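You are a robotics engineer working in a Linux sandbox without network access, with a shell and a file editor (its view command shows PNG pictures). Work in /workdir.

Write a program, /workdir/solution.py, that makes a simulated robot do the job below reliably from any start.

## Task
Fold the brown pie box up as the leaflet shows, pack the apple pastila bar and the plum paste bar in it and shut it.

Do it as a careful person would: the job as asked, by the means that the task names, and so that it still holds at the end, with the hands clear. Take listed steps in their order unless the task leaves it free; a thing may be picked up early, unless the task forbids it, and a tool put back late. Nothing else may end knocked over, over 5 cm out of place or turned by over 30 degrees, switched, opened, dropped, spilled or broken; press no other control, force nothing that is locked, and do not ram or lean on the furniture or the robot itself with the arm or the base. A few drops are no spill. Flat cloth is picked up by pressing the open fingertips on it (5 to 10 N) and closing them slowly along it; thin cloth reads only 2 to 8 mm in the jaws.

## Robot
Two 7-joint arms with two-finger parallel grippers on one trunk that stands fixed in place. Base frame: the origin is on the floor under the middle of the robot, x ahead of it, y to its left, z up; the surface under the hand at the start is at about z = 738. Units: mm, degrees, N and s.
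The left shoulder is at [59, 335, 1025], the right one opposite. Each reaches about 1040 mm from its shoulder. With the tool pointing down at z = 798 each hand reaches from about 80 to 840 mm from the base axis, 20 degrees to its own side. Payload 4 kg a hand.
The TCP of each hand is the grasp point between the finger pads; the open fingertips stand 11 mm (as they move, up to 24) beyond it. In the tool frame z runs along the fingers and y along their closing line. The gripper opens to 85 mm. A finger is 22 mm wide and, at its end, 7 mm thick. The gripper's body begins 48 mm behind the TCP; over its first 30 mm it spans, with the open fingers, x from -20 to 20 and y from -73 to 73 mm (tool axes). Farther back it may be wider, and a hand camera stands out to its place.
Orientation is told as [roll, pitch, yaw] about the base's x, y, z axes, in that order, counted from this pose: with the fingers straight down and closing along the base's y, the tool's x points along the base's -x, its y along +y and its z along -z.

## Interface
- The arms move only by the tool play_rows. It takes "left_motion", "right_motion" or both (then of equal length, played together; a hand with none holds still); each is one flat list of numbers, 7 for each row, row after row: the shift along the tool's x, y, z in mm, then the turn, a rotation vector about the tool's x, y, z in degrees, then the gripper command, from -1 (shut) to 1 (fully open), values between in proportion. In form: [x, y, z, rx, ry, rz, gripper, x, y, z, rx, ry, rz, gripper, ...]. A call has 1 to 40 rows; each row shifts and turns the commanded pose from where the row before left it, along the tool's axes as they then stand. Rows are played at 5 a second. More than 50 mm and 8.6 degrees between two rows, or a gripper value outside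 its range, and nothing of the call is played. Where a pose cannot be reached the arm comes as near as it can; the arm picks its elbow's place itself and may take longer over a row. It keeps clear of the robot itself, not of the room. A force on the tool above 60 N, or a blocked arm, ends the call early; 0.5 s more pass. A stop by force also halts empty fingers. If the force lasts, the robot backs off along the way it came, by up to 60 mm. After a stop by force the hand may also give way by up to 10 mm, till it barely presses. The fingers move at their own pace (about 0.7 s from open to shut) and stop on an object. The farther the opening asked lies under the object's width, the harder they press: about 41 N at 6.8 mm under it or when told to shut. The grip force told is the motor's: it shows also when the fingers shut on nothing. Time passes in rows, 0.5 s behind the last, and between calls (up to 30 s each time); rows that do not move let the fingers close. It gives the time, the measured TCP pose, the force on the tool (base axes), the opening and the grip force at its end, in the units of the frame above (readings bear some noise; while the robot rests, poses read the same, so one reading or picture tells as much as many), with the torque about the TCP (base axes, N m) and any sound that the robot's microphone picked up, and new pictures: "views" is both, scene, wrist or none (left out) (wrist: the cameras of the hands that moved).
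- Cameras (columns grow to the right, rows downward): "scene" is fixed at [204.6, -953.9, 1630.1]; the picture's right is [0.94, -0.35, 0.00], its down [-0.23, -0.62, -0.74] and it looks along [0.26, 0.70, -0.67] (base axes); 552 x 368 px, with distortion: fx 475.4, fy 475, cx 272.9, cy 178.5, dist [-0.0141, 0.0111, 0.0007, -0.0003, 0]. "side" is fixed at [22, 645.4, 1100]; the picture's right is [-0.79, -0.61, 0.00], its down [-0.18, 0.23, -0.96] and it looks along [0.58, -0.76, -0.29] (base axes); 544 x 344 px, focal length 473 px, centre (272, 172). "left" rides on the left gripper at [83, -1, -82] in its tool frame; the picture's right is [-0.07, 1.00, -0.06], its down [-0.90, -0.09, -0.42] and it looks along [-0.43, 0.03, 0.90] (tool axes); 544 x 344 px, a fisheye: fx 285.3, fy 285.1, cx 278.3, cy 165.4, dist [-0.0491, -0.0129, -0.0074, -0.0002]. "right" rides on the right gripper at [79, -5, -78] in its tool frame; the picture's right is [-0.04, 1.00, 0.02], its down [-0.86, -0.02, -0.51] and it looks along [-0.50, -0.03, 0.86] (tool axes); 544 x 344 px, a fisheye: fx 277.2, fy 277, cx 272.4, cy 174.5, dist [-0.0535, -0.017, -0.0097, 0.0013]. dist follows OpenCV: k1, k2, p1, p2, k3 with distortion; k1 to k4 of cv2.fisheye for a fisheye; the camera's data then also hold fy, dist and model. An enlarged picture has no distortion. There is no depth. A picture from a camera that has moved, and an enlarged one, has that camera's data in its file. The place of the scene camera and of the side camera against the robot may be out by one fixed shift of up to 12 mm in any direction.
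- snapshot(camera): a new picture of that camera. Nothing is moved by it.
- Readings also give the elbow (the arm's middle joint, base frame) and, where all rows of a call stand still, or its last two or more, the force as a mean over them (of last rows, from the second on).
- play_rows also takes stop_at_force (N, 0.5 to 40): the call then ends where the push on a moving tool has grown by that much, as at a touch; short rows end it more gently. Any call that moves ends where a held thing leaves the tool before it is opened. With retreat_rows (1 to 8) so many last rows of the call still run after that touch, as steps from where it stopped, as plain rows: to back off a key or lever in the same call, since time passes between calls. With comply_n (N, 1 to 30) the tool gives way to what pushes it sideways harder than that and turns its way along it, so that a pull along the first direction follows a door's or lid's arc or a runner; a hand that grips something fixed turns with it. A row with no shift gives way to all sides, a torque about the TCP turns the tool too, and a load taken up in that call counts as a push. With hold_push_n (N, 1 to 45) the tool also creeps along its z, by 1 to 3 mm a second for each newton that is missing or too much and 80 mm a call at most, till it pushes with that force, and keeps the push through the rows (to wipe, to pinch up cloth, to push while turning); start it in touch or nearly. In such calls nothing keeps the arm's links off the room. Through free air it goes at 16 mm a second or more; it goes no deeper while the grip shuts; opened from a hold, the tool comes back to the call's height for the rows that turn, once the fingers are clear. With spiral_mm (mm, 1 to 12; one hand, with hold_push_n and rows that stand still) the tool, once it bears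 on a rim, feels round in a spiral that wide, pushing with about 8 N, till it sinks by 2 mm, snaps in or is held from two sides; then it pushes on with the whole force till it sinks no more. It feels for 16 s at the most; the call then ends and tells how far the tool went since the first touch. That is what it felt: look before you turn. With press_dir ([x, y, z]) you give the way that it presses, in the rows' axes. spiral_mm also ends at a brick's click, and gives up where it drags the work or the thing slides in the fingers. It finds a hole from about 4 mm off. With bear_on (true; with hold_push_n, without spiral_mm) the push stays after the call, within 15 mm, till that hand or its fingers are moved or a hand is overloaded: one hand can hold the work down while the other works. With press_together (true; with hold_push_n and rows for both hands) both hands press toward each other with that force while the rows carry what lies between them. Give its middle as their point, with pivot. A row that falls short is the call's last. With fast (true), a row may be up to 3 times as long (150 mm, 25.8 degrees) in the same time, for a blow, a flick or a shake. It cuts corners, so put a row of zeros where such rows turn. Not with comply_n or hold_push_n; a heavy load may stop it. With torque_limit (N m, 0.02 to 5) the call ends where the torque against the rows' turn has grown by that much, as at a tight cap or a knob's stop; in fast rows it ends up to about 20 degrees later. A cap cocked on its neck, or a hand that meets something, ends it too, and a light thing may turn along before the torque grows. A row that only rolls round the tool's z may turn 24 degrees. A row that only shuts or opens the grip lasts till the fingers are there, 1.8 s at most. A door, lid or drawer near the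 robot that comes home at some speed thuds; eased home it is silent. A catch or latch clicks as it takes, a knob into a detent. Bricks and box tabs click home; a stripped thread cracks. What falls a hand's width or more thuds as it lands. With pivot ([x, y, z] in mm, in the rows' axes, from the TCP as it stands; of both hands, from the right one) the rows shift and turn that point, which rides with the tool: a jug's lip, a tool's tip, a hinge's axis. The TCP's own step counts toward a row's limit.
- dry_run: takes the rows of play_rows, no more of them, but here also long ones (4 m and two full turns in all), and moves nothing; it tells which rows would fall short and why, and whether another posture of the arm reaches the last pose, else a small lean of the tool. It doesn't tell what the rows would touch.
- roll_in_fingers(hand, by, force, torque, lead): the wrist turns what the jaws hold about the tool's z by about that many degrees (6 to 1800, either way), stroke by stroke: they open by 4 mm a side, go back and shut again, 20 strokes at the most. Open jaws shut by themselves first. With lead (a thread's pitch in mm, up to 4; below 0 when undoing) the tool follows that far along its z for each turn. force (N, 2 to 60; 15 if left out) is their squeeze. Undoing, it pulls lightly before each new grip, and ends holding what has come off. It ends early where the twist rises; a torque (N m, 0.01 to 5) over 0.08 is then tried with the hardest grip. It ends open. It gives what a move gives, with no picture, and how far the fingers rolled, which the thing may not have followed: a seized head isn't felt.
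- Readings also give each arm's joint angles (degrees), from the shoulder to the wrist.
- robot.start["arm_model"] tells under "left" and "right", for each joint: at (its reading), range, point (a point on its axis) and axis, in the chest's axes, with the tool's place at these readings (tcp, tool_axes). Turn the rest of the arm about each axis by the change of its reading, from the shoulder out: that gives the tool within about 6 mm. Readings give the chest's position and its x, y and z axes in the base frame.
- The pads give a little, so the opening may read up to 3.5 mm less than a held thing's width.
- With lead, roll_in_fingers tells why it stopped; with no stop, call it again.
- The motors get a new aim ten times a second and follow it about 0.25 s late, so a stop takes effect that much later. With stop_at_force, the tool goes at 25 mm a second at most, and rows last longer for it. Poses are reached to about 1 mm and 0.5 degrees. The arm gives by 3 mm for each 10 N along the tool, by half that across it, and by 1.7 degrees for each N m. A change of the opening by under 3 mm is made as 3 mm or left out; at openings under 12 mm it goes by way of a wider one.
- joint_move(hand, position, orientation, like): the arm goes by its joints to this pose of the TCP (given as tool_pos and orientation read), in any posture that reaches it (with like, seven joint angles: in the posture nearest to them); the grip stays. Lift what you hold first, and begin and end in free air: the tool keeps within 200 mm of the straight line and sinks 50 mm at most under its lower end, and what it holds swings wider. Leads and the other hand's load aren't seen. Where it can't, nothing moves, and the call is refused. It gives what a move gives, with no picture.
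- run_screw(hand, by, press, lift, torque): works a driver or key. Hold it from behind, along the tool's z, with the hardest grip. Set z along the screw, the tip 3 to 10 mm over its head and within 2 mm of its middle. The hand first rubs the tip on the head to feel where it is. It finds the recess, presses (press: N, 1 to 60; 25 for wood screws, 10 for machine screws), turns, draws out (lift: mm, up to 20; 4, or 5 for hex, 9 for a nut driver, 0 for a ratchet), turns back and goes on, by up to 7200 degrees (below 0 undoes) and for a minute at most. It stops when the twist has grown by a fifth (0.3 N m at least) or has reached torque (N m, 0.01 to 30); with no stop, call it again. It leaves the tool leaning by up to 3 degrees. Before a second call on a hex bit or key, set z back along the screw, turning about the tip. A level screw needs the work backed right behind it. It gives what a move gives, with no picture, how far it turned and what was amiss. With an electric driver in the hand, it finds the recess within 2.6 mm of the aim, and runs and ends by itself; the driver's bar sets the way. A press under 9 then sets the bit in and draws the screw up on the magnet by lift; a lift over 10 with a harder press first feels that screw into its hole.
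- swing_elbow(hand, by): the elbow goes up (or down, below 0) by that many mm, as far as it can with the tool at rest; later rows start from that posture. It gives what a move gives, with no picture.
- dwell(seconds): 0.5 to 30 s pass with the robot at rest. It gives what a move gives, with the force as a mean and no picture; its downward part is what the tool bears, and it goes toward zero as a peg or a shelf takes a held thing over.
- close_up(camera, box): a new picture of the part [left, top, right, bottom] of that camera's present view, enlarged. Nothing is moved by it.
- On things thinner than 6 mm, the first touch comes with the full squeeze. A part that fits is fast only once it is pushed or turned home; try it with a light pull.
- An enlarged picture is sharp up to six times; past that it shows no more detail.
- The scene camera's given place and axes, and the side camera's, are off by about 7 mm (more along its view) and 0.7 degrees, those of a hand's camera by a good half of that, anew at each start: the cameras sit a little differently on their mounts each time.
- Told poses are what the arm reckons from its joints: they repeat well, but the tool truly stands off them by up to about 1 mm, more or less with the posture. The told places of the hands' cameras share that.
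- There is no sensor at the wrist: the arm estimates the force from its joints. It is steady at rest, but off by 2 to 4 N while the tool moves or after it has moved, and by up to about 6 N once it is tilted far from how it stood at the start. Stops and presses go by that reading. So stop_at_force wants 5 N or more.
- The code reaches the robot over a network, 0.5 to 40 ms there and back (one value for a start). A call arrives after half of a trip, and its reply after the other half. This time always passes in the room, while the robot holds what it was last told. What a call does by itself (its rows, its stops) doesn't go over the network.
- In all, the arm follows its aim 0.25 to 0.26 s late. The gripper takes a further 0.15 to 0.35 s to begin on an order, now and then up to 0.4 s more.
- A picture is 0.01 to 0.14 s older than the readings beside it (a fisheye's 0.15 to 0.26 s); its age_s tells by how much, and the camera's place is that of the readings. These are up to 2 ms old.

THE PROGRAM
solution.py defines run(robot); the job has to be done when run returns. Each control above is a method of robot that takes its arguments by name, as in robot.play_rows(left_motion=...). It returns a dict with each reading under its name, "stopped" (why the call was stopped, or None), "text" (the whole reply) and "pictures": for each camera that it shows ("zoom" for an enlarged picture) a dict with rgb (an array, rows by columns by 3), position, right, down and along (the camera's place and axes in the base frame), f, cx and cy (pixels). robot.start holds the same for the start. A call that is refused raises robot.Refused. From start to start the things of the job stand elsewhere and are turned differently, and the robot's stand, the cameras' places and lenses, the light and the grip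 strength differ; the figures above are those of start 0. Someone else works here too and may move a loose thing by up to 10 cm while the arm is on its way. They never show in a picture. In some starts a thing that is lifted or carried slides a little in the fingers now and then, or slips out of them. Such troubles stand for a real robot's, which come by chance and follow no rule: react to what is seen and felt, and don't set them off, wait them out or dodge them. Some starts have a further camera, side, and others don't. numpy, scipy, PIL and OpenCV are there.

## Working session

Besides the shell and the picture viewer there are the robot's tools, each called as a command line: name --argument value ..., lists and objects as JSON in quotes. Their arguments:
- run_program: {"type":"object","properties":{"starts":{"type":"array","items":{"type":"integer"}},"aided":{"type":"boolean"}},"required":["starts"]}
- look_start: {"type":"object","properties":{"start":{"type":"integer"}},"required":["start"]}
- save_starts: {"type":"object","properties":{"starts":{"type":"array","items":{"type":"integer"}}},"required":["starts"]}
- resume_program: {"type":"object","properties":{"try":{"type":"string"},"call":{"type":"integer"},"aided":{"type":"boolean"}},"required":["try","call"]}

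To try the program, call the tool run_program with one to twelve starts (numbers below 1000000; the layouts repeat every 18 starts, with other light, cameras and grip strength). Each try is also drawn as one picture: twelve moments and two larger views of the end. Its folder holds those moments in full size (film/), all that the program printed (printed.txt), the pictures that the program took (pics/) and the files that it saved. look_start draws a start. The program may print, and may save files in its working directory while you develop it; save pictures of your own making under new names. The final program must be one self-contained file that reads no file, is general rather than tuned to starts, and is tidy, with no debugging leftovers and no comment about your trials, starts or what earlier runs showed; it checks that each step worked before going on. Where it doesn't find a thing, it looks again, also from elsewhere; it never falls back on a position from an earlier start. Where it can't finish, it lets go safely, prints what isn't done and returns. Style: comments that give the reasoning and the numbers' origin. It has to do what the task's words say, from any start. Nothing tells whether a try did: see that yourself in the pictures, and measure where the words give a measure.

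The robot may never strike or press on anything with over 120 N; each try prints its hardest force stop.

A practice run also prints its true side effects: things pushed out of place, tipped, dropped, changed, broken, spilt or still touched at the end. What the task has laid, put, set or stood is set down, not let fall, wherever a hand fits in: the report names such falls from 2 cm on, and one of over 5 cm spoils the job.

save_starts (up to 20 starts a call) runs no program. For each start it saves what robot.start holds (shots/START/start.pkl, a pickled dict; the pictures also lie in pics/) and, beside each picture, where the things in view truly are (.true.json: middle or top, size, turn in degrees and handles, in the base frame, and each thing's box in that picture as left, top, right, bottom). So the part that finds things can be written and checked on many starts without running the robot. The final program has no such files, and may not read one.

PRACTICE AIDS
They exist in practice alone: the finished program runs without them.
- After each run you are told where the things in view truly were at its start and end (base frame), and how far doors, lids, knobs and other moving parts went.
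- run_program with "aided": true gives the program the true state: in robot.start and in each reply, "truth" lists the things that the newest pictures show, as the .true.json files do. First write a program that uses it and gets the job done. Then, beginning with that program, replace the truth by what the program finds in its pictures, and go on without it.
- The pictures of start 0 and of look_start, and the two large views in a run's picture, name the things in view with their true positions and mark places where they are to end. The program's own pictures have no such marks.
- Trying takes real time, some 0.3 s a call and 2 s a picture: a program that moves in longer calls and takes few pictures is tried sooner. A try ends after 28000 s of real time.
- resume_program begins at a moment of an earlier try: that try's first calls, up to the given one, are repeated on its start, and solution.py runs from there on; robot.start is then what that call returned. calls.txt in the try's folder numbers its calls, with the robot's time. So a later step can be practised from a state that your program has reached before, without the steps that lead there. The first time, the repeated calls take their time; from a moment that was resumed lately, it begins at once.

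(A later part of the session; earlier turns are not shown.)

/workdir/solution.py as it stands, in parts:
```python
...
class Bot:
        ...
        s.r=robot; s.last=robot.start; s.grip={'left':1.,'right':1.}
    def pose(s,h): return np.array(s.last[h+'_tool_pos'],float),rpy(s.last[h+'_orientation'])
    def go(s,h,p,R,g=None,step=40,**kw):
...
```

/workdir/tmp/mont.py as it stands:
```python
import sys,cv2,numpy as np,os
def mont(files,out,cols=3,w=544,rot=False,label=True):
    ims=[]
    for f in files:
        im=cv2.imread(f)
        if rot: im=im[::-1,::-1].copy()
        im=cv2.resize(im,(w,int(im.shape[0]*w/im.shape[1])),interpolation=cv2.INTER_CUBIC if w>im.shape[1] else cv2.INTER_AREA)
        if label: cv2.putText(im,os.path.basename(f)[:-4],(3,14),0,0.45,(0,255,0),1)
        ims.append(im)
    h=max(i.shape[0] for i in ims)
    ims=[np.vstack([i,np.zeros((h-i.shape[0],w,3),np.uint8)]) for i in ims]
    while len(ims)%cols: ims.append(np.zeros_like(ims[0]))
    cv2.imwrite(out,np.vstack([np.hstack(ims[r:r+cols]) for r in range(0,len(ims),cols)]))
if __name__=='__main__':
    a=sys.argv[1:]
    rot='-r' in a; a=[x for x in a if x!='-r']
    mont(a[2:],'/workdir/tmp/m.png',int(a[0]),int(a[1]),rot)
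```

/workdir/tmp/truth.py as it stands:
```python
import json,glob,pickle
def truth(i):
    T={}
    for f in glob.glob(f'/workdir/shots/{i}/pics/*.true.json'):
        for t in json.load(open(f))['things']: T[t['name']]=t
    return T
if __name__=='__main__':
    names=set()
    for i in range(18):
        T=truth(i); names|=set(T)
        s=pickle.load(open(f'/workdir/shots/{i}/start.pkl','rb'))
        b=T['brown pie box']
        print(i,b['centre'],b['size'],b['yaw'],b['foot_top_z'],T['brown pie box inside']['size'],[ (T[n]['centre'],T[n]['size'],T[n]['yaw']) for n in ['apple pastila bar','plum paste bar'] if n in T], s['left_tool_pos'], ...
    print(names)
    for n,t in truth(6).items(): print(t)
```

View /workdir/tmp/m.png

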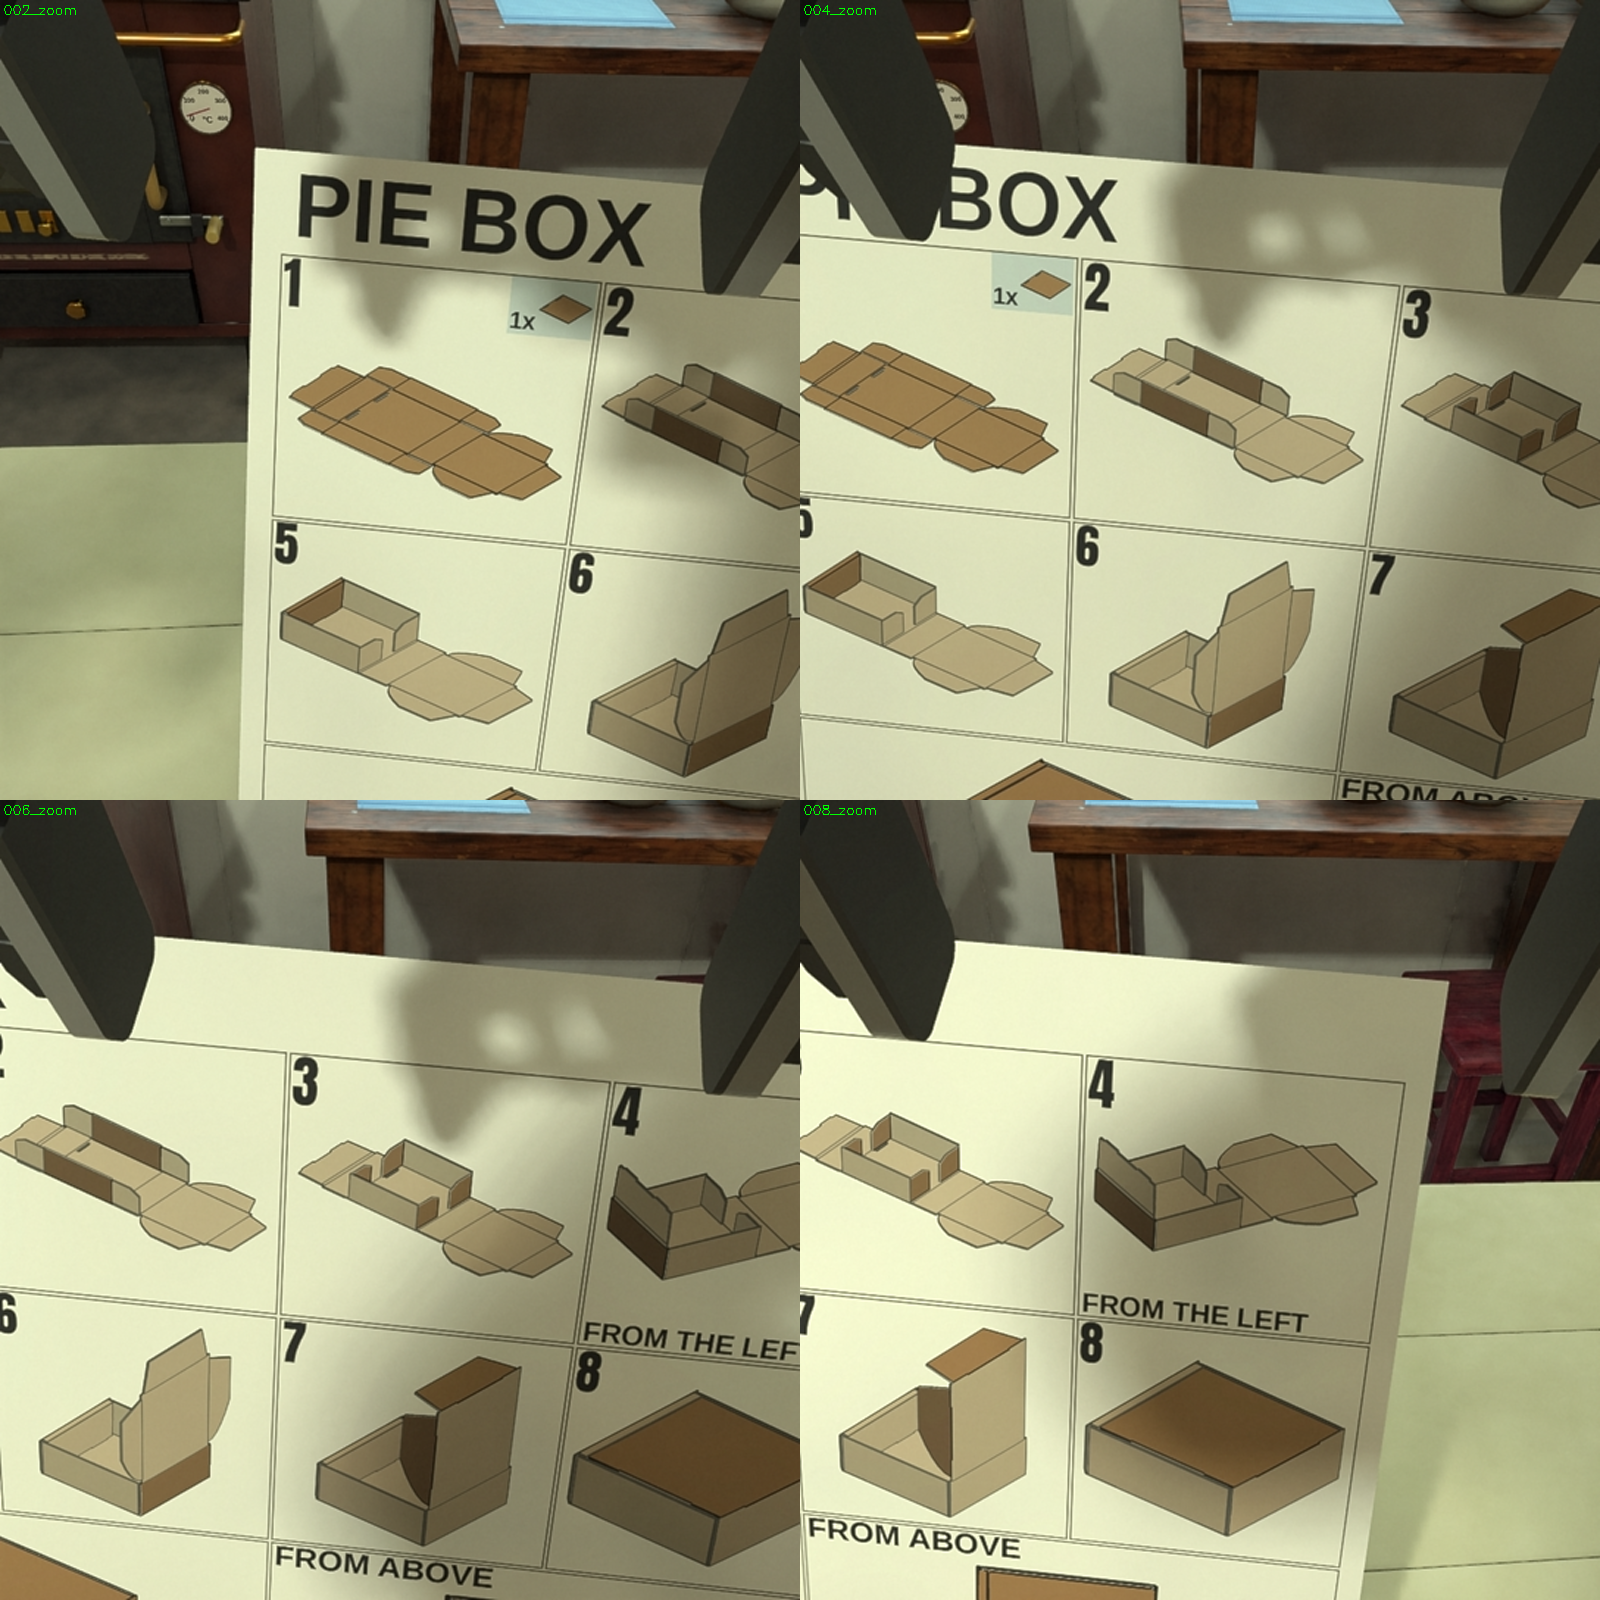

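```bash
cd /workdir; python3 tmp/mont.py 4 408 $(for i in $(seq 0 17); do cp shots/$i/pics/000_side.png tmp/s$i.png; echo tmp/s$i.png; done); python3 - <<'E'
import sys; sys.path.insert(0,'/workdir/tmp')
from truth import truth
import numpy as np
# everything in box frame: X across (toward the robot = 'right side'), Y toward the back wall
for i in range(18):
    T=truth(i); b=T['brown pie box']; a=np.radians(b['yaw']); c=np.array(b['centre'][:2])
    ex=np.array([np.cos(a),np.sin(a)]); ey=np.array([-np.sin(a),np.cos(a)])
    f=lambda p: np.round([-(np.array(p[:2])-c)@ex,-(np.array(p[:2])-c)@ey],0).astype(int).tolist()
    s=f"{i} W,L={b['size'][:2]} "
    for n in ['right side','front wall','wall top','inner wall','back wall','lid','lid flap','right lid wing','right front ear','right back ear']:
        t=T.get('brown pie box '+n)
        if t: s+=f"{''.join(w[0] for w in n.split())}:{f(t['pivot'])}{f(t['centre'])} ".replace(', ',',')
    for n in ['pie box leaflet','sweets board']:
        t=T.get(n)
        if t: s+=f"\n      {n}:{f(t['centre'])} yaw {(t['yaw']-b['yaw'])%180} {t['size']}"
    print(s)
E
```

```text
0 W,L=[143.0, 155.0] rs:[-72,-1][-98,0] fw:[-1,78][-1,103] wt:[-2,129][-1,133] bw:[1,-77][0,-103] l:[0,-130][1,-202] lf:[2,-274][2,-295] rlw:[-66,-202][-86,-206] rfe:[-99,73][-99,101] rbe:[-98,-75][-97,-104] 
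1 W,L=[141.0, 164.0] rs:[-71,1][-95,1] fw:[1,83][0,108] bw:[-1,-82][0,-106] l:[-1,-131][-1,-208] lf:[-2,-285][-2,-305] rlw:[-67,-207][-86,-211] rfe:[-95,80][-94,107] rbe:[-97,-77][-96,-105] 
2 W,L=[155.0, 141.0] rs:[-78,0][-106,1] fw:[1,72][0,100] bw:[0,-70][0,-99] l:[1,-127][0,-194] lf:[0,-258][0,-283] rlw:[-73,-194][-95,-196] rfe:[-107,68][-106,98] rbe:[-107,-67][-106,-96] 
      sweets board:[-253, 295] yaw 93.0 [177.0, 167.0, 12.0]
3 W,L=[155.0, 149.0] rs:[-78,1][-104,0] fw:[-1,74][0,101] bw:[0,-75][-1,-101] l:[-1,-127][0,-196] lf:[0,-266][0,-287] rlw:[-73,-196][-93,-200] rfe:[-104,71][-104,101] rbe:[-105,-71][-104,-100] 
      sweets board:[23, 356] yaw 138.0 [181.0, 170.0, 12.0]
4 W,L=[141.0, 150.0] rs:[-70,0][-95,-1] fw:[1,75][0,100] bw:[0,-75][1,-100] l:[0,-125][0,-195] lf:[1,-265][1,-285] rlw:[-66,-195][-84,-197] rfe:[-95,71][-95,98] rbe:[-96,-72][-94,-100] 
      sweets board:[-94, 404] yaw 146.0 [168.0, 158.0, 12.0]
5 W,L=[168.0, 143.0] rs:[-84,0][-111,0] fw:[0,72][1,98] wt:[1,125][1,129] iw:[0,133][1,159] bw:[0,-72][0,-99] rfe:[-112,68][-111,100] rbe:[-112,-68][-111,-98] 
      sweets board:[300, 210] yaw 84.0 [183.0, 172.0, 12.0]
6 W,L=[153.0, 167.0] rs:[-77,0][-104,0] bw:[1,-83][1,-111] l:[1,-137][2,-216] lf:[2,-294][2,-317] rlw:[-70,-216][-91,-220] rbe:[-104,-80][-103,-110] 
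      pie box leaflet:[268, -16] yaw 88.0 [420.0, 193.0, 265.0]
      sweets board:[-59, 288] yaw 16.0 [178.0, 168.0, 12.0]
7 W,L=[165.0, 155.0] rs:[-82,0][-108,0] fw:[0,78][0,104] wt:[0,130][-1,134] bw:[1,-78][1,-103] l:[1,-128][1,-201] lf:[2,-274][2,-295] rlw:[-76,-202][-96,-206] rfe:[-109,74][-109,105] rbe:[-108,-75][-107,-104] 
8 W,L=[159.0, 146.0] rs:[-80,0][-107,0] fw:[0,73][0,98] bw:[0,-74][-1,-100] l:[-1,-125][0,-194] lf:[0,-262][0,-283] rlw:[-75,-194][-95,-196] rbe:[-107,-70][-106,-99] 
      pie box leaflet:[282, 47] yaw 113.0 [420.0, 193.0, 265.0]
9 W,L=[163.0, 144.0] rs:[-81,1][-105,0] fw:[1,72][1,96] wt:[0,120][1,124] bw:[0,-72][0,-96] l:[0,-119][0,-187] lf:[0,-253][0,-273] rlw:[-77,-187][-96,-189] rfe:[-106,69][-105,100] rbe:[-106,-68][-106,-95] 
10 W,L=[164.0, 154.0] rs:[-83,0][-111,-1] fw:[0,76][-1,105] bw:[-1,-77][0,-106] l:[-1,-134][0,-207] lf:[0,-278][0,-303] rlw:[-78,-207][-100,-210] rfe:[-112,73][-111,104] rbe:[-112,-74][-111,-104] 
      sweets board:[-12, 356] yaw 162.0 [164.0, 154.0, 11.0]
11 W,L=[155.0, 142.0] rs:[-78,1][-106,0] fw:[0,72][0,100] wt:[1,128][0,132] iw:[1,135][0,163] bw:[0,-71][0,-99] l:[0,-127][-1,-193] rfe:[-107,68][-106,99] rbe:[-107,-67][-106,-96] 
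12 W,L=[157.0, 168.0] rs:[-79,-1][-104,-1] fw:[-1,84][-1,110] wt:[-1,136][-1,139] iw:[-2,143][-1,168] bw:[1,-84][1,-110] l:[2,-135][2,-215] rlw:[-72,-215][-92,-218] rfe:[-106,80][-105,110] rbe:[-104,-81][-103,-110] 
      sweets board:[-64, 411] yaw 134.0 [163.0, 153.0, 11.0]
13 W,L=[159.0, 164.0] rs:[-79,1][-104,1] fw:[1,82][1,107] wt:[1,133][1,136] iw:[1,140][1,164] bw:[0,-82][-1,-107] l:[-1,-132][-1,-209] rlw:[-76,-208][-95,-212] rfe:[-104,80][-104,110] rbe:[-106,-78][-105,-106] 
      sweets board:[-134, 329] yaw 69.0 [174.0, 164.0, 12.0]
14 W,L=[157.0, 146.0] rs:[-78,-1][-107,0] iw:[-1,136][0,164] bw:[0,-73][1,-102] l:[0,-130][1,-198] lf:[1,-265][1,-289] rlw:[-73,-198][-95,-201] rbe:[-108,-70][-106,-100] 
      sweets board:[126, 284] yaw 78.0 [172.0, 162.0, 12.0]
15 W,L=[145.0, 149.0] rs:[-72,0][-98,0] fw:[0,74][0,100] bw:[1,-75][1,-100] l:[1,-126][1,-195] rlw:[-67,-196][-87,-199] rfe:[-98,71][-98,99] rbe:[-98,-71][-97,-100] 
      pie box leaflet:[228, -70] yaw 86.0 [420.0, 193.0, 265.0]
      sweets board:[-8, 297] yaw 68.0 [169.0, 159.0, 12.0]
16 W,L=[148.0, 167.0] rs:[-74,-1][-103,-1] fw:[0,83][0,112] wt:[0,141][-1,145] iw:[-1,148][-1,177] bw:[1,-84][1,-113] l:[1,-142][3,-221] rlw:[-68,-221][-90,-226] rfe:[-104,79][-103,108] rbe:[-103,-81][-102,-111] 
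      sweets board:[-126, 369] yaw 89.0 [183.0, 173.0, 13.0]
17 W,L=[163.0, 154.0] rs:[-81,0][-110,-1] fw:[-1,77][-1,106] wt:[-1,134][0,138] iw:[-1,141][-1,170] bw:[1,-78][1,-107] l:[1,-134][2,-207] rlw:[-75,-207][-97,-211] rfe:[-111,73][-110,104] rbe:[-111,-75][-109,-104] 
      sweets board:[-118, 359] yaw 43.0 [161.0, 152.0, 11.0]
```

View /workdir/tmp/m.png

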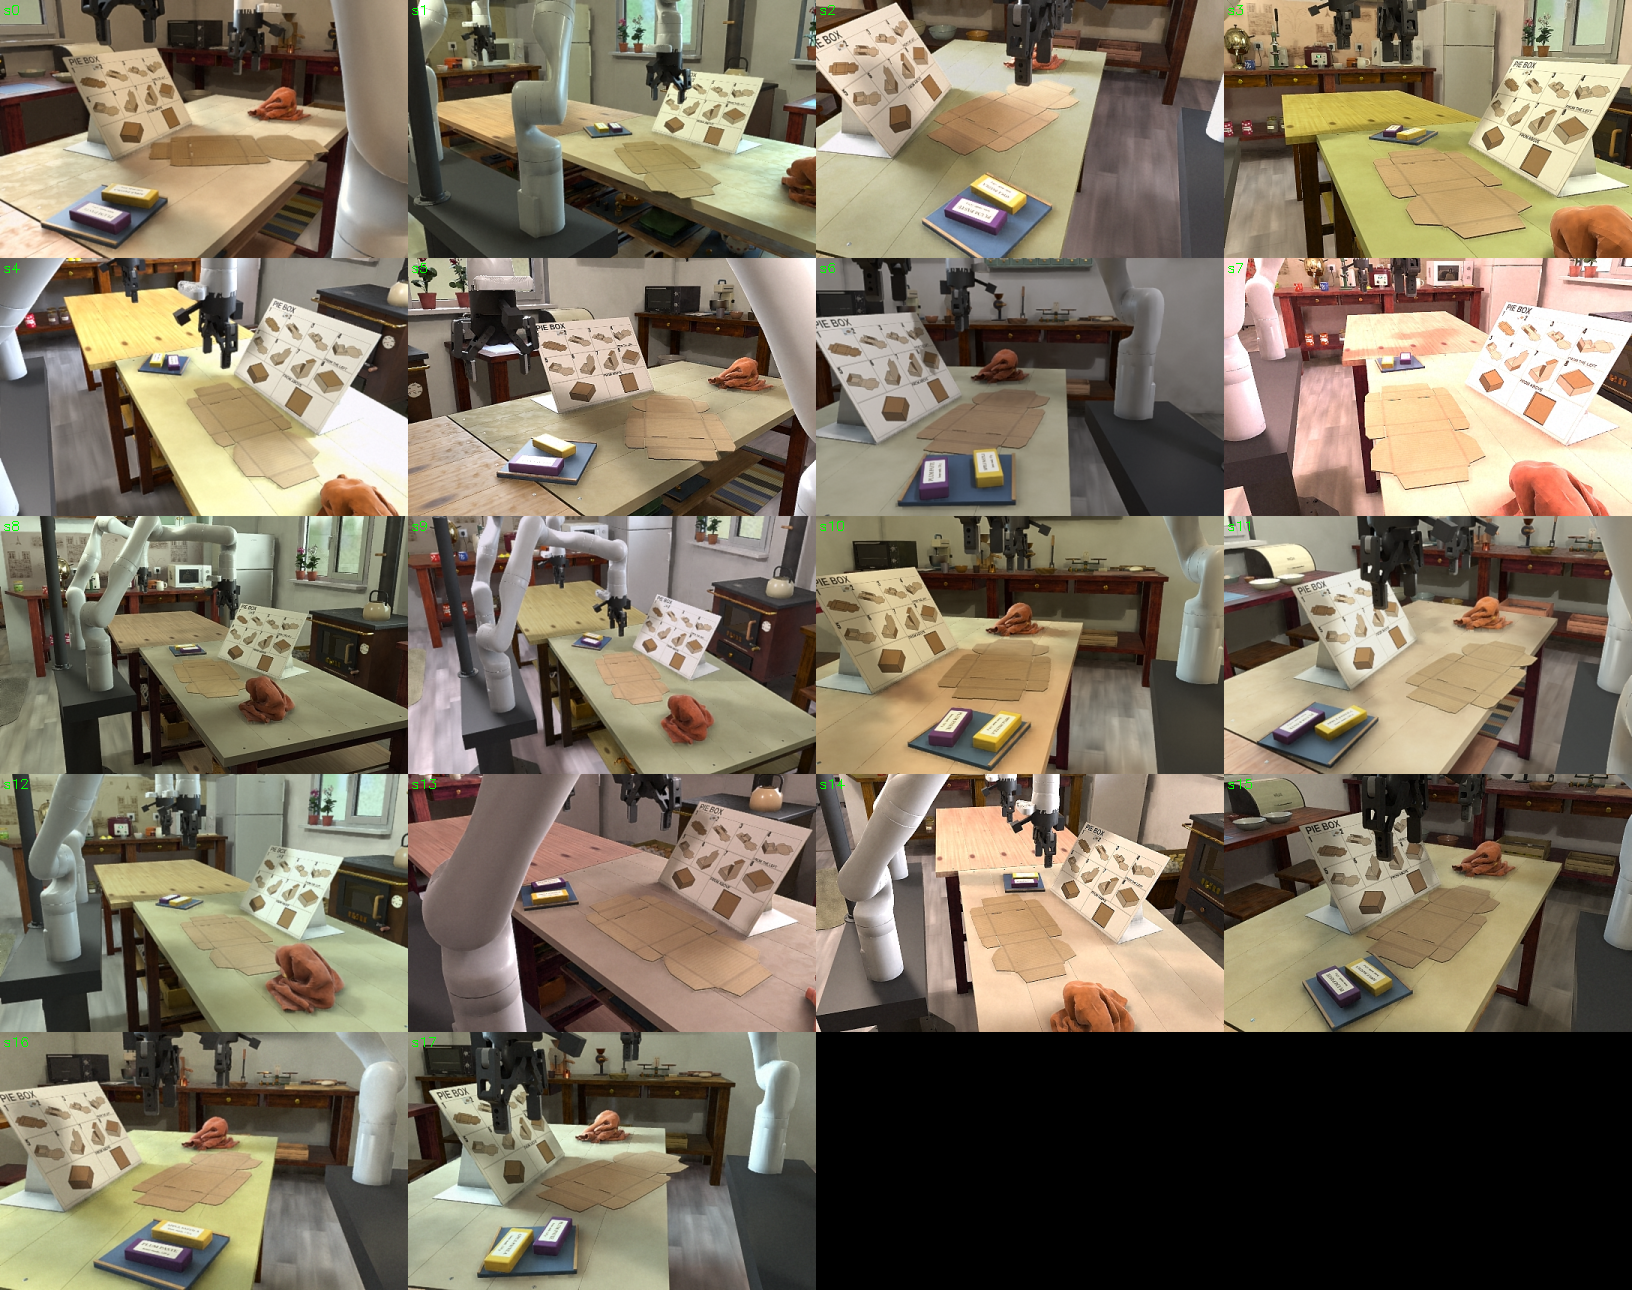

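```bash
cd /workdir; cat > dev/lib1.py <<'E'
import numpy as np, cv2, pickle, json, time
from scipy.spatial.transform import Rotation as Rot
R0=np.diag([-1.,1.,-1.])
def rpy(o): return Rot.from_euler('xyz',o,degrees=True).as_matrix()@R0
def torpy(R): return Rot.from_matrix(R@R0).as_euler('xyz',degrees=True)
def rot(ax,deg): return Rot.from_rotvec(np.radians(deg)*np.array(ax,float)).as_matrix()
RX=lambda d:rot([1,0,0],d); RY=lambda d:rot([0,1,0],d); RZ=lambda d:rot([0,0,1],d)
V=lambda *a:np.array(a,float)
sind=lambda d:np.sin(np.radians(d)); cosd=lambda d:np.cos(np.radians(d))
def lean(yaw,lx=0,ly=0):
    """tool turned by yaw, body leaning toward +X by lx and toward +Y by ly"""
    return rot([-ly,lx,0],1)@RZ(yaw)@R0
SH={'right side':'ns','left side':'fs','right front ear':'nfe','left front ear':'ffe','right back ear':'nbe','left back ear':'fbe','front wall':'fw','wall top':'wt','inner wall':'iw','back wall':'bw','lid':'lid','right lid wing':'nw','left lid wing':'fwg','lid flap':'flap'}
class Bot:
    def __init__(s,robot):
        s.r=robot; s.last=robot.start; s.T={}; s.n=0; s.cams=dict(robot.start.get('pictures',{}))
        s.open={h:min(85,s.last[h+'_gripper_width']) for h in('left','right')}
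        for h in s.open:
            if s.open[h]<2: s.open[h]=0
        s.O=np.zeros(3); s.B=np.eye(3); s.note(s.last)
        s.cmd={h:s.meas_base(h) for h in('left','right')}
    def note(s,r):
        s.fresh=[t['name'] for t in r.get('truth',[])]
        for t in r.get('truth',[]): s.T[t['name']]=t
    def frame(s):
        b=s.T['brown pie box']; s.O=V(*b['centre'][:2],b['foot_top_z'][0]); s.B=RZ(b['yaw']-180); s.W,s.L=b['size'][:2]
    def meas_base(s,h): return np.array(s.last[h+'_tool_pos'],float),rpy(s.last[h+'_orientation'])
    def meas(s,h): p,R=s.meas_base(h); return s.B.T@(p-s.O),s.B.T@R
    def pose(s,h): p,R=s.cmd[h]; return s.B.T@(p-s.O),s.B.T@R
    def force(s,h): return s.B.T@np.array(s.last[h+'_force'])
    def line(s,a,b,step=40,turn=8):
        (p0,Ra),(p,R)=a[:2],b[:2]
        rv=Rot.from_matrix(Ra.T@R).as_rotvec()
        n=int(max(1,np.ceil(np.linalg.norm(p-p0)/step),np.ceil(np.degrees(np.linalg.norm(rv))/turn)))
        return [(p0+(p-p0)*k/n,Ra@Rot.from_rotvec(rv*k/n).as_matrix())+tuple(b[2:]) for k in range(1,n+1)]
    def play(s,left=None,right=None,sync=False,**kw):
        paths={h:p for h,p in(('left',left),('right',right)) if p}
        n=max(map(len,paths.values()))
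        for h in paths: paths[h]=paths[h]+[paths[h][-1]]*(n-len(paths[h]))
        for i in range(0,n,40):
            args={}
            for h,path in paths.items():
                if sync: s.cmd[h]=s.meas_base(h)
                p0,Ra=s.cmd[h]; rows=[]
                for w in path[i:i+40]:
                    p,R=s.O+s.B@w[0],s.B@w[1]
                    if len(w)>2: s.open[h]=w[2]
                    rows+=[*(Ra.T@(p-p0)),*Rot.from_matrix(Ra.T@R).as_rotvec(degrees=True),s.open[h]/42.5-1]
                    p0,Ra=p,R
                s.cmd[h]=(p0,Ra); args[h+'_motion']=[float(x) for x in rows]
            s.last=s.r.play_rows(**args,**kw); s.n+=1; s.note(s.last)
            extra=[l for l in s.last['text'].split('\n') if not l.startswith(('clock','left_','right_','chest','right joints','left joints'))]
            if extra: print('   >>',s.n,extra)
            if s.last['stopped']:
                for h in paths: s.cmd[h]=s.meas_base(h)
                break
        return s.last
    def path(s,h,ways,step=40,turn=8):
        out=[];a=s.pose(h)
        for w in ways: out+=s.line(a,w,step,turn); a=w
        return out
    def go(s,h,*ways,step=40,turn=8,**kw): return s.play(**{h:s.path(h,ways,step,turn)},**kw)
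    def both(s,l,r,step=40,turn=8,**kw): return s.play(left=s.path('left',l,step,turn),right=s.path('right',r,step,turn),**kw)
    def rep(s,tag='',hands=('left','right')):
        o=f'{s.n} {tag}'
        f=lambda v:'['+' '.join(f'{x:.1f}' for x in v)+']'
        for h in hands:
            p,R=s.meas(h); pc,Rc=s.pose(h)
            o+=f" | {h[0]} p{f(p)} e{f(p-pc)} r{np.degrees(Rot.from_matrix(R@Rc.T).magnitude()):.1f} F{f(s.force(h))} g{s.last[h+'_gripper_width']}"
        o+=' | '+' '.join(f"{v}={s.T['brown pie box '+k]['now']:.0f}" for k,v in SH.items() if 'brown pie box '+k in s.fresh and abs(s.T['brown pie box '+k]['now'])>.5)
        if 'brown pie box' in s.fresh:
            b=s.T['brown pie box']; o+=f" box{np.round(s.B.T@(V(*b['centre'])-s.O)).astype(int).tolist()} y{b['yaw']:.0f} t{b['tilt']}"
        print(o)
    def zoom(s,cam,pt,size=200):
        c=s.cams[cam]; d=s.O+s.B@V(*pt)-c['position']; z=d@c['along']
        u,v=c['cx']+c['f']*(d@c['right'])/z,c['cy']+c['f']*(d@c['down'])/z; r=c['f']*size/2/z
        Hh,Ww=c['rgb'].shape[:2]
        r_=s.r.close_up(camera=cam,box=[int(max(0,u-r)),int(max(0,v-r)),int(min(Ww,u+r)),int(min(Hh,v+r))]); s.n+=1; s.note(r_); return r_
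    def snap(s,cam):
        r=s.r.snapshot(camera=cam); s.n+=1; s.note(r); s.cams[cam]=r['pictures'][cam]; return r
E
cat dev/lib1.py > solution.py; cat >> solution.py <<'E'
def run(robot):
    b=Bot(robot); b.frame(); W,L,H=b.W,b.L,58
    t0=time.time()
    RL=lean(0,0,25); RR=lean(0,0,0)
    b.both([(V(0,50,200),RL,0)],[(V(-W/2-H-20,-40,150),RR,0)]); b.rep('above')
    b.both([(V(0,50,40),RL,0)],[(V(-W/2-H-20,-40,40),RR,0)]); b.rep('low')
    b.go('left',(V(0,50,15),RL),step=2,stop_at_force=8); b.rep('touch'); print(b.last['text'])
    b.play(left=[b.pose('left')]*2); b.rep('still')
    b.go('right',(V(-W/2-H-20,-40,15),RR),step=2,stop_at_force=6); b.rep('touch r')
    b.play(right=[b.pose('right')]*2); b.rep('still')
    for i in range(3):
        p,R=b.pose('right'); b.play(right=[(p+V(0,0,-1),R)]*3); b.rep('down1')
    b.play(right=[b.pose('right')]*2); b.rep('still')
    for i in range(7):
        p,R=b.pose('right'); b.play(right=[(p+V(0,0,1),R)]*3); b.rep('up1')
    b.zoom('side',(-W/2-H,-40,20),100); b.rep('zoom')
    b.zoom('side',(-60,0,130),330); b.rep('zoom')
    b.zoom('side',(0,L/2+2*H,0),100); b.rep('zoom')
    print(time.time()-t0)
E
```

```text
(no output)
```

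run_program --starts '[16]' --aided true

```text
start 16: the program ran to its end; ended at 24 s after 20 calls; force stops 0; side effects: pie box is still touched; picture: runs/005_start16/film.png
truly, at the start (base frame, mm): brown pie box middle [550.0, -223.0, 742.0], turned 166.0 degrees; apple pastila bar middle [498.0, 128.0, 761.0], turned 167.0 degrees; brown pie box inside top [550.0, -225.0, 743.0], turned 166.0 degrees; plum paste bar middle [519.0, 204.0, 761.0], turned 170.0 degrees; sweets board middle [517.0, 166.0, 747.0], turned 75.0 degrees; brown pie box right side middle [450.0, -199.0, 742.0], turned to -0.0 degrees (shut 90.0, open 0.0); brown pie box right back ear middle [424.0, -306.0, 742.0], turned to 0.0 degrees (shut 90.0, open 0.0); brown pie box back wall middle [524.0, -333.0, 742.0], turned to -0.0 degrees (shut 90.0, open 0.0); brown pie box right front ear middle [476.0, -93.0, 742.0], turned to -0.0 degrees (shut 90.0, open 0.0); brown pie box left side middle [651.0, -248.0, 742.0], turned to -0.0 degrees (shut 90.0, open 0.0); brown pie box front wall middle [577.0, -114.0, 742.0], turned to -0.0 degrees (shut 90.0, open 0.0); brown pie box left back ear middle [625.0, -354.0, 742.0], turned to 0.0 degrees (shut 90.0, open 0.0); brown pie box right lid wing middle [408.0, -420.0, 742.0], turned to 0.0 degrees (shut 90.0, open 0.0); brown pie box lid middle [499.0, -438.0, 742.0], turned to 0.0 degrees (shut 90.0, open 0.0); brown pie box wall top middle [584.0, -82.0, 742.0], turned to -0.0 degrees (shut 90.0, open 0.0); brown pie box inner wall middle [592.0, -51.0, 742.0], turned to 0.0 degrees (shut 90.0, open 0.0)
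truly, at the end (base frame, mm): brown pie box middle [551.0, -224.0, 742.0], turned 166.0 degrees; apple pastila bar middle [498.0, 128.0, 761.0], turned 167.0 degrees; brown pie box inside top [550.0, -226.0, 743.0], turned 166.0 degrees; plum paste bar middle [519.0, 204.0, 761.0], turned 170.0 degrees; brown pie box front wall middle [577.0, -114.0, 742.0], turned to 0.0 degrees (shut 90.0, open 0.0); brown pie box right side middle [450.0, -200.0, 742.0], turned to 0.0 degrees (shut 90.0, open 0.0); brown pie box right back ear middle [425.0, -306.0, 742.0], turned to 0.0 degrees (shut 90.0, open 0.0); brown pie box wall top middle [585.0, -83.0, 742.0], turned to -0.0 degrees (shut 90.0, open 0.0); brown pie box left side middle [651.0, -248.0, 742.0], turned to 0.0 degrees (shut 90.0, open 0.0); brown pie box left front ear middle [677.0, -142.0, 742.0], turned to 0.0 degrees (shut 90.0, open 0.0); brown pie box right front ear middle [476.0, -94.0, 742.0], turned to 0.0 degrees (shut 90.0, open 0.0); brown pie box inner wall middle [592.0, -52.0, 742.0], turned to -0.0 degrees (shut 90.0, open 0.0); brown pie box back wall middle [524.0, -334.0, 742.0], turned to -0.0 degrees (shut 90.0, open 0.0); brown pie box left back ear middle [625.0, -355.0, 742.0], turned to 0.0 degrees (shut 90.0, open 0.0); brown pie box right lid wing middle [409.0, -420.0, 742.0], turned to 0.0 degrees (shut 90.0, open 0.0); brown pie box lid middle [499.0, -438.0, 742.0], turned to 0.0 degrees (shut 90.0, open 0.0)
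truly, parts that move: brown pie box right side turns from 90 (shut) to 0 (open) degrees: -0 at the start, -0 to -0 on the way, 0 at the end; brown pie box right back ear turns from 90 (shut) to 0 (open) degrees: 0 at the start, 0 to 0 on the way, 0 at the end; brown pie box back wall turns from 90 (shut) to 0 (open) degrees: -0 at the start, -0 to -0 on the way, -0 at the end; brown pie box right front ear turns from 90 (shut) to 0 (open) degrees: -0 at the start, -0 to -0 on the way, 0 at the end; brown pie box left side turns from 90 (shut) to 0 (open) degrees: -0 at the start, -0 to -0 on the way, 0 at the end; brown pie box front wall turns from 90 (shut) to 0 (open) degrees: -0 at the start, -0 to -0 on the way, 0 at the end; brown pie box left back ear turns from 90 (shut) to 0 (open) degrees: 0 at the start, 0 to 0 on the way, 0 at the end; brown pie box right lid wing turns from 90 (shut) to 0 (open) degrees: 0 at the start, 0 to 0 on the way, 0 at the end
0.0 |  box[1, -1, 2] y166 t0
6 still | l p[0.7 49.5 26.9] e[-0.1 0.1 0.1] r0.1 F[-1.2 -1.3 1.3] g0.0 | r p[-152.6 -40.1 24.2] e[0.1 -0.1 0.0] r0.0 F[-0.0 1.4 0.5] g0.0 |  box[1, -1, 2] y166 t0
7 down1 | l p[0.7 49.5 27.0] e[-0.1 0.1 0.2] r0.1 F[-1.4 -1.6 1.2] g0.0 | r p[-152.7 -40.0 24.2] e[0.1 0.0 1.0] r0.0 F[-0.3 1.1 3.3] g0.0 |  box[1, -1, 2] y166 t0
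8 down1 | l p[0.8 49.6 27.0] e[-0.0 0.1 0.2] r0.1 F[-1.3 -1.6 1.1] g0.0 | r p[-152.7 -40.0 24.2] e[0.1 0.0 2.0] r0.0 F[-0.7 0.8 5.9] g0.0 |  box[1, -1, 2] y166 t0
9 down1 | l p[0.7 49.5 27.0] e[-0.1 0.1 0.2] r0.2 F[-1.0 -1.6 1.1] g0.0 | r p[-152.7 -40.0 24.2] e[0.1 0.0 3.0] r0.0 F[-1.0 0.4 8.6] g0.0 |  box[1, -1, 2] y166 t0
10 still | l p[0.7 49.5 27.0] e[-0.1 0.1 0.2] r0.1 F[-0.8 -1.6 1.1] g0.0 | r p[-152.7 -40.0 24.2] e[0.1 0.0 3.0] r0.0 F[-1.0 0.4 8.7] g0.0 |  box[1, -1, 2] y166 t0
11 up1 | l p[0.7 49.5 27.0] e[-0.1 0.1 0.2] r0.1 F[-1.1 -1.4 1.1] g0.0 | r p[-152.7 -40.0 24.2] e[0.1 0.0 2.0] r0.0 F[-0.7 0.6 6.0] g0.0 |  box[1, -1, 2] y166 t0
12 up1 | l p[0.8 49.6 27.0] e[-0.0 0.1 0.2] r0.1 F[-1.0 -1.4 1.1] g0.0 | r p[-152.7 -40.0 24.2] e[0.1 0.0 1.0] r0.0 F[-0.4 0.9 3.5] g0.0 |  box[1, -1, 2] y166 t0
13 up1 | l p[0.8 49.6 27.0] e[-0.0 0.1 0.2] r0.1 F[-1.2 -1.6 1.1] g0.0 | r p[-152.7 -40.0 24.2] e[0.1 0.0 0.0] r0.0 F[0.0 1.5 0.6] g0.0 |  box[1, -1, 2] y166 t0
14 up1 | l p[0.8 49.6 27.0] e[-0.0 0.1 0.2] r0.1 F[-1.2 -1.5 1.2] g0.0 | r p[-152.8 -39.8 25.3] e[-0.0 0.2 0.1] r0.0 F[-0.7 0.8 -0.5] g0.0 |  box[1, -1, 2] y166 t0
15 up1 | l p[0.8 49.6 27.0] e[-0.0 0.1 0.2] r0.1 F[-1.1 -1.5 1.2] g0.0 | r p[-152.8 -39.8 26.1] e[-0.0 0.2 -0.1] r0.1 F[-0.2 1.2 0.3] g0.0 |  box[1, -1, 2] y166 t0
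16 up1 | l p[0.8 49.6 27.0] e[-0.0 0.1 0.2] r0.1 F[-1.1 -1.5 1.4] g0.0 | r p[-152.8 -40.2 27.2] e[-0.1 -0.1 0.0] r0.0 F[-0.8 2.0 0.1] g0.0 |  box[1, -1, 2] y166 t0
17 up1 | l p[0.8 49.6 27.0] e[-0.0 0.1 0.2] r0.1 F[-1.0 -1.2 1.2] g0.0 | r p[-152.8 -40.1 28.4] e[-0.1 -0.0 0.2] r0.1 F[-0.1 1.4 0.2] g0.0 |  box[1, -1, 2] y166 t0
18 zoom | l p[0.8 49.6 27.0] e[-0.0 0.1 0.2] r0.1 F[-1.0 -1.2 1.2] g0.0 | r p[-152.8 -40.1 28.4] e[-0.1 -0.0 0.2] r0.1 F[-0.1 1.4 0.2] g0.0 |  box[1, -1, 2] y166 t0
19 zoom | l p[0.8 49.6 27.0] e[-0.0 0.1 0.2] r0.1 F[-1.0 -1.2 1.2] g0.0 | r p[-152.8 -40.1 28.4] e[-0.1 -0.0 0.2] r0.1 F[-0.1 1.4 0.2] g0.0 |  box[1, -1, 2] y166 t0
20 zoom | l p[0.8 49.6 27.0] e[-0.0 0.1 0.2] r0.1 F[-1.0 -1.2 1.2] g0.0 | r p[-152.8 -40.1 28.4] e[-0.1 -0.0 0.2] r0.1 F[-0.1 1.4 0.2] g0.0 |  box[1, -1, 2] y166 t0
39.65143036842346
```

```bash
cd /workdir/runs/005_start16; head -32 printed.txt; cd pics; python3 /workdir/tmp/mont.py 3 544 *zoom.png
```

```text
1 above | l p[0.1 50.0 199.8] e[0.1 0.0 -0.2] r0.1 F[-0.1 -0.1 1.7] g0.0 | r p[-151.9 -40.2 150.4] e[0.1 -0.2 0.4] r0.1 F[0.2 1.4 -1.0] g0.0 |  box[0, 0, 2] y166 t0
2 low | l p[0.8 48.6 40.5] e[0.8 -1.4 0.5] r0.2 F[0.0 0.8 0.9] g0.0 | r p[-153.0 -40.1 40.1] e[-1.0 -0.1 0.1] r0.1 F[0.2 0.7 3.0] g0.0 |  box[0, 0, 2] y166 t0
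   >> 3 ["stopped in row 12 (left hand): the force on the tool changed by as much as was asked; the commanded pose now lies on the row's line, as far along as the tool got"]
3 touch | l p[0.9 49.5 26.8] e[0.0 0.0 0.0] r0.0 F[-1.2 -1.4 2.8] g0.0 | r p[-152.9 -40.1 40.3] e[-0.9 -0.1 0.3] r0.1 F[0.2 0.8 2.9] g0.0 |  box[1, -1, 2] y166 t0
clock: 6.9
left_tool_pos: [562.8, -175.2, 766.8]
left_orientation: [-25.1, 0.0, -14.1]
left_force: [-1.5, -1.1, 2.8]
left_torque: [0.22, -0.37, 0.15]
left_gripper_width: 0.0
left_grip_force: 29.0
left_joint angles: [20.6, 71.4, -41.4, 53.6, 19.3, 52.6, 150.2]
left_elbow: [433.9, 196.0, 1163.1]
right_tool_pos: [391.9, -224.9, 780.3]
right_orientation: [0.0, 0.0, -13.9]
right_force: [0.4, 0.7, 2.9]
right_torque: [-0.36, 0.09, 0.11]
right_gripper_width: 0.0
right_grip_force: 29.6
right_joint angles: [-16.5, 44.1, -49.0, 123.4, 56.4, 39.0, 93.5]
right_elbow: [335.1, -419.0, 1329.8]
left joints allow a turn about the tool's z of: [30.0, -360.0]
chest position: [0.2, 0.0, 1024.7]
chest axes: [[1.0, 0.0, 0.0], [0.0, 1.0, 0.0], [0.0, 0.0, 1.0]]
stopped in row 12 (left hand): the force on the tool changed by as much as was asked; the commanded pose now lies on the row's line, as far along as the tool got
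4 still | l p[0.9 49.5 26.8] e[0.0 0.0 0.0] r0.1 F[-0.9 -1.5 2.7] g0.0 | r p[-152.9 -40.1 40.3] e[-0.9 -0.1 0.3] r0.1 F[0.2 0.7 2.7] g0.0 |  box[1, -1, 2] y166 t0
   >> 5 ["stopped in row 11 (right hand): the force on the tool changed by as much as was asked; the commanded pose now lies on the row's line, as far along as the tool got"]
5 touch r | l p[0.7 49.5 26.9] e[-0.1 0.1 0.1] r0.1 F[-0.8 -1.6 1.7] g0.0 | r p[-152.8 -40.0 24.2] e[0.0 0.0 0.0] r0.0 F[-0.0 1.4 1.1] g0.0 |  box[1, -1, 2] y166 t0
6 still | l p[0.7 49.5 26.9] e[-0.1 0.1 0.1] r0.1 F[-1.2 -1.3 1.3] g0.0 | r p[-152.6 -40.1 24.2] e[0.1 -0.1 0.0] r0.0 F[-0.0 1.4 0.5] g0.0 |  box[1, -1, 2] y166 t0
7 down1 | l p[0.7 49.5 27.0] e[-0.1 0.1 0.2] r0.1 F[-1.4 -1.6 1.2] g0.0 | r p[-152.7 -40.0 24.2] e[0.1 0.0 1.0] r0.0 F[-0.3 1.1 3.3] g0.0 |  box[1, -1, 2] y166 t0
8 down1 | l p[0.8 49.6 27.0] e[-0.0 0.1 0.2] r0.1 F[-1.3 -1.6 1.1] g0.0 | r p[-152.7 -40.0 24.2] e[0.1 0.0 2.0] r0.0 F[-0.7 0.8 5.9] g0.0 |  box[1, -1, 2] y166 t0
9 down1 | l p[0.7 49.5 27.0] e[-0.1 0.1 0.2] r0.2 F[-1.0 -1.6 1.1] g0.0 | r p[-152.7 -40.0 24.2] e[0.1 0.0 3.0] r0.0 F[-1.0 0.4 8.6] g0.0 |  box[1, -1, 2] y166 t0
```

View /workdir/tmp/m.png

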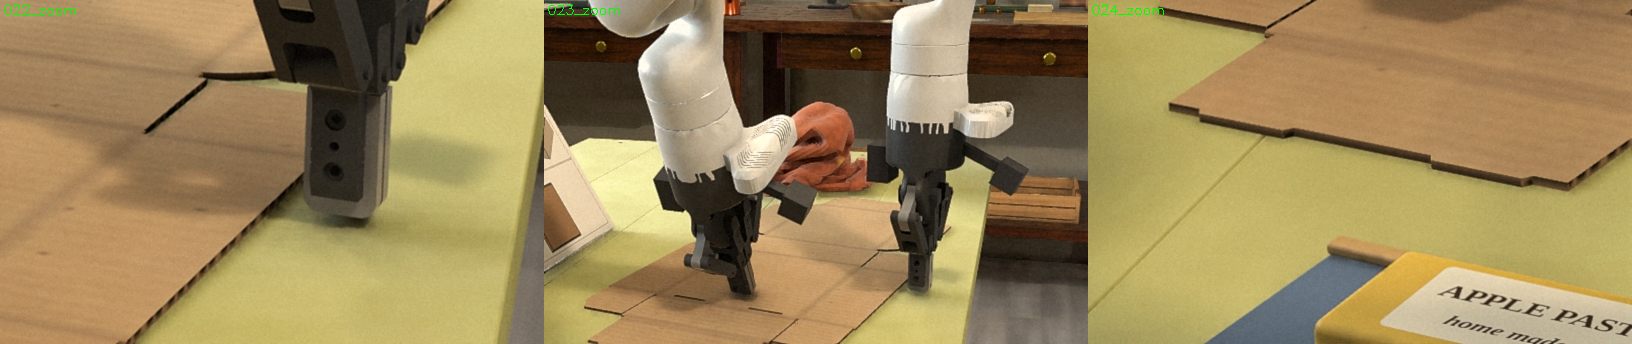

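```bash
cd /workdir; ls runs/005_start16/pics | grep png | tr '\n' ' '; cat dev/lib1.py > solution.py; cat >> solution.py <<'E'
def run(robot):
    b=Bot(robot); b.frame(); W,L,H=b.W,b.L,58
    b.snap('side')
    p,RL=b.pose('left'); b.play(left=[(p+V(0,0,-4),RL)]*2); b.rep('hold')
    RR=lean(0,0,0)
    b.go('right',(V(-W/2-H-16,-40,24.6),RR),step=3); b.rep('at',['right'])
    for i in range(12):
        p,R=b.pose('right'); f0=b.force('right'); b.play(right=[(p+V(1,0,0),R)]*3); b.rep('in',['right'])
        if b.force('right')[0]<-4: break
    p,R=b.pose('right'); r=-(p[0]+11+W/2); print('radius',r)
    for a in [5,10,15,20,30,40,50]:
        b.go('right',(V(-W/2-r*cosd(a)-11,-40,24.6+r*sind(a)),RR),step=2); b.rep(f'arc{a}',['right'])
        if a in(20,50): b.zoom('side',(-W/2-H/2,-40,30),140)
    p,R=b.pose('right'); b.go('right',(p+V(-40,0,0),R),step=5); b.rep('off',['right'])
    b.last=robot.dwell(seconds=5); b.note(b.last); b.rep('dwell',['right'])
    b.zoom('side',(-W/2-H/2,-40,30),140)
E
```

```text
000_left.png 000_right.png 000_scene.png 000_side.png 022_zoom.png 023_zoom.png 024_zoom.png 
```

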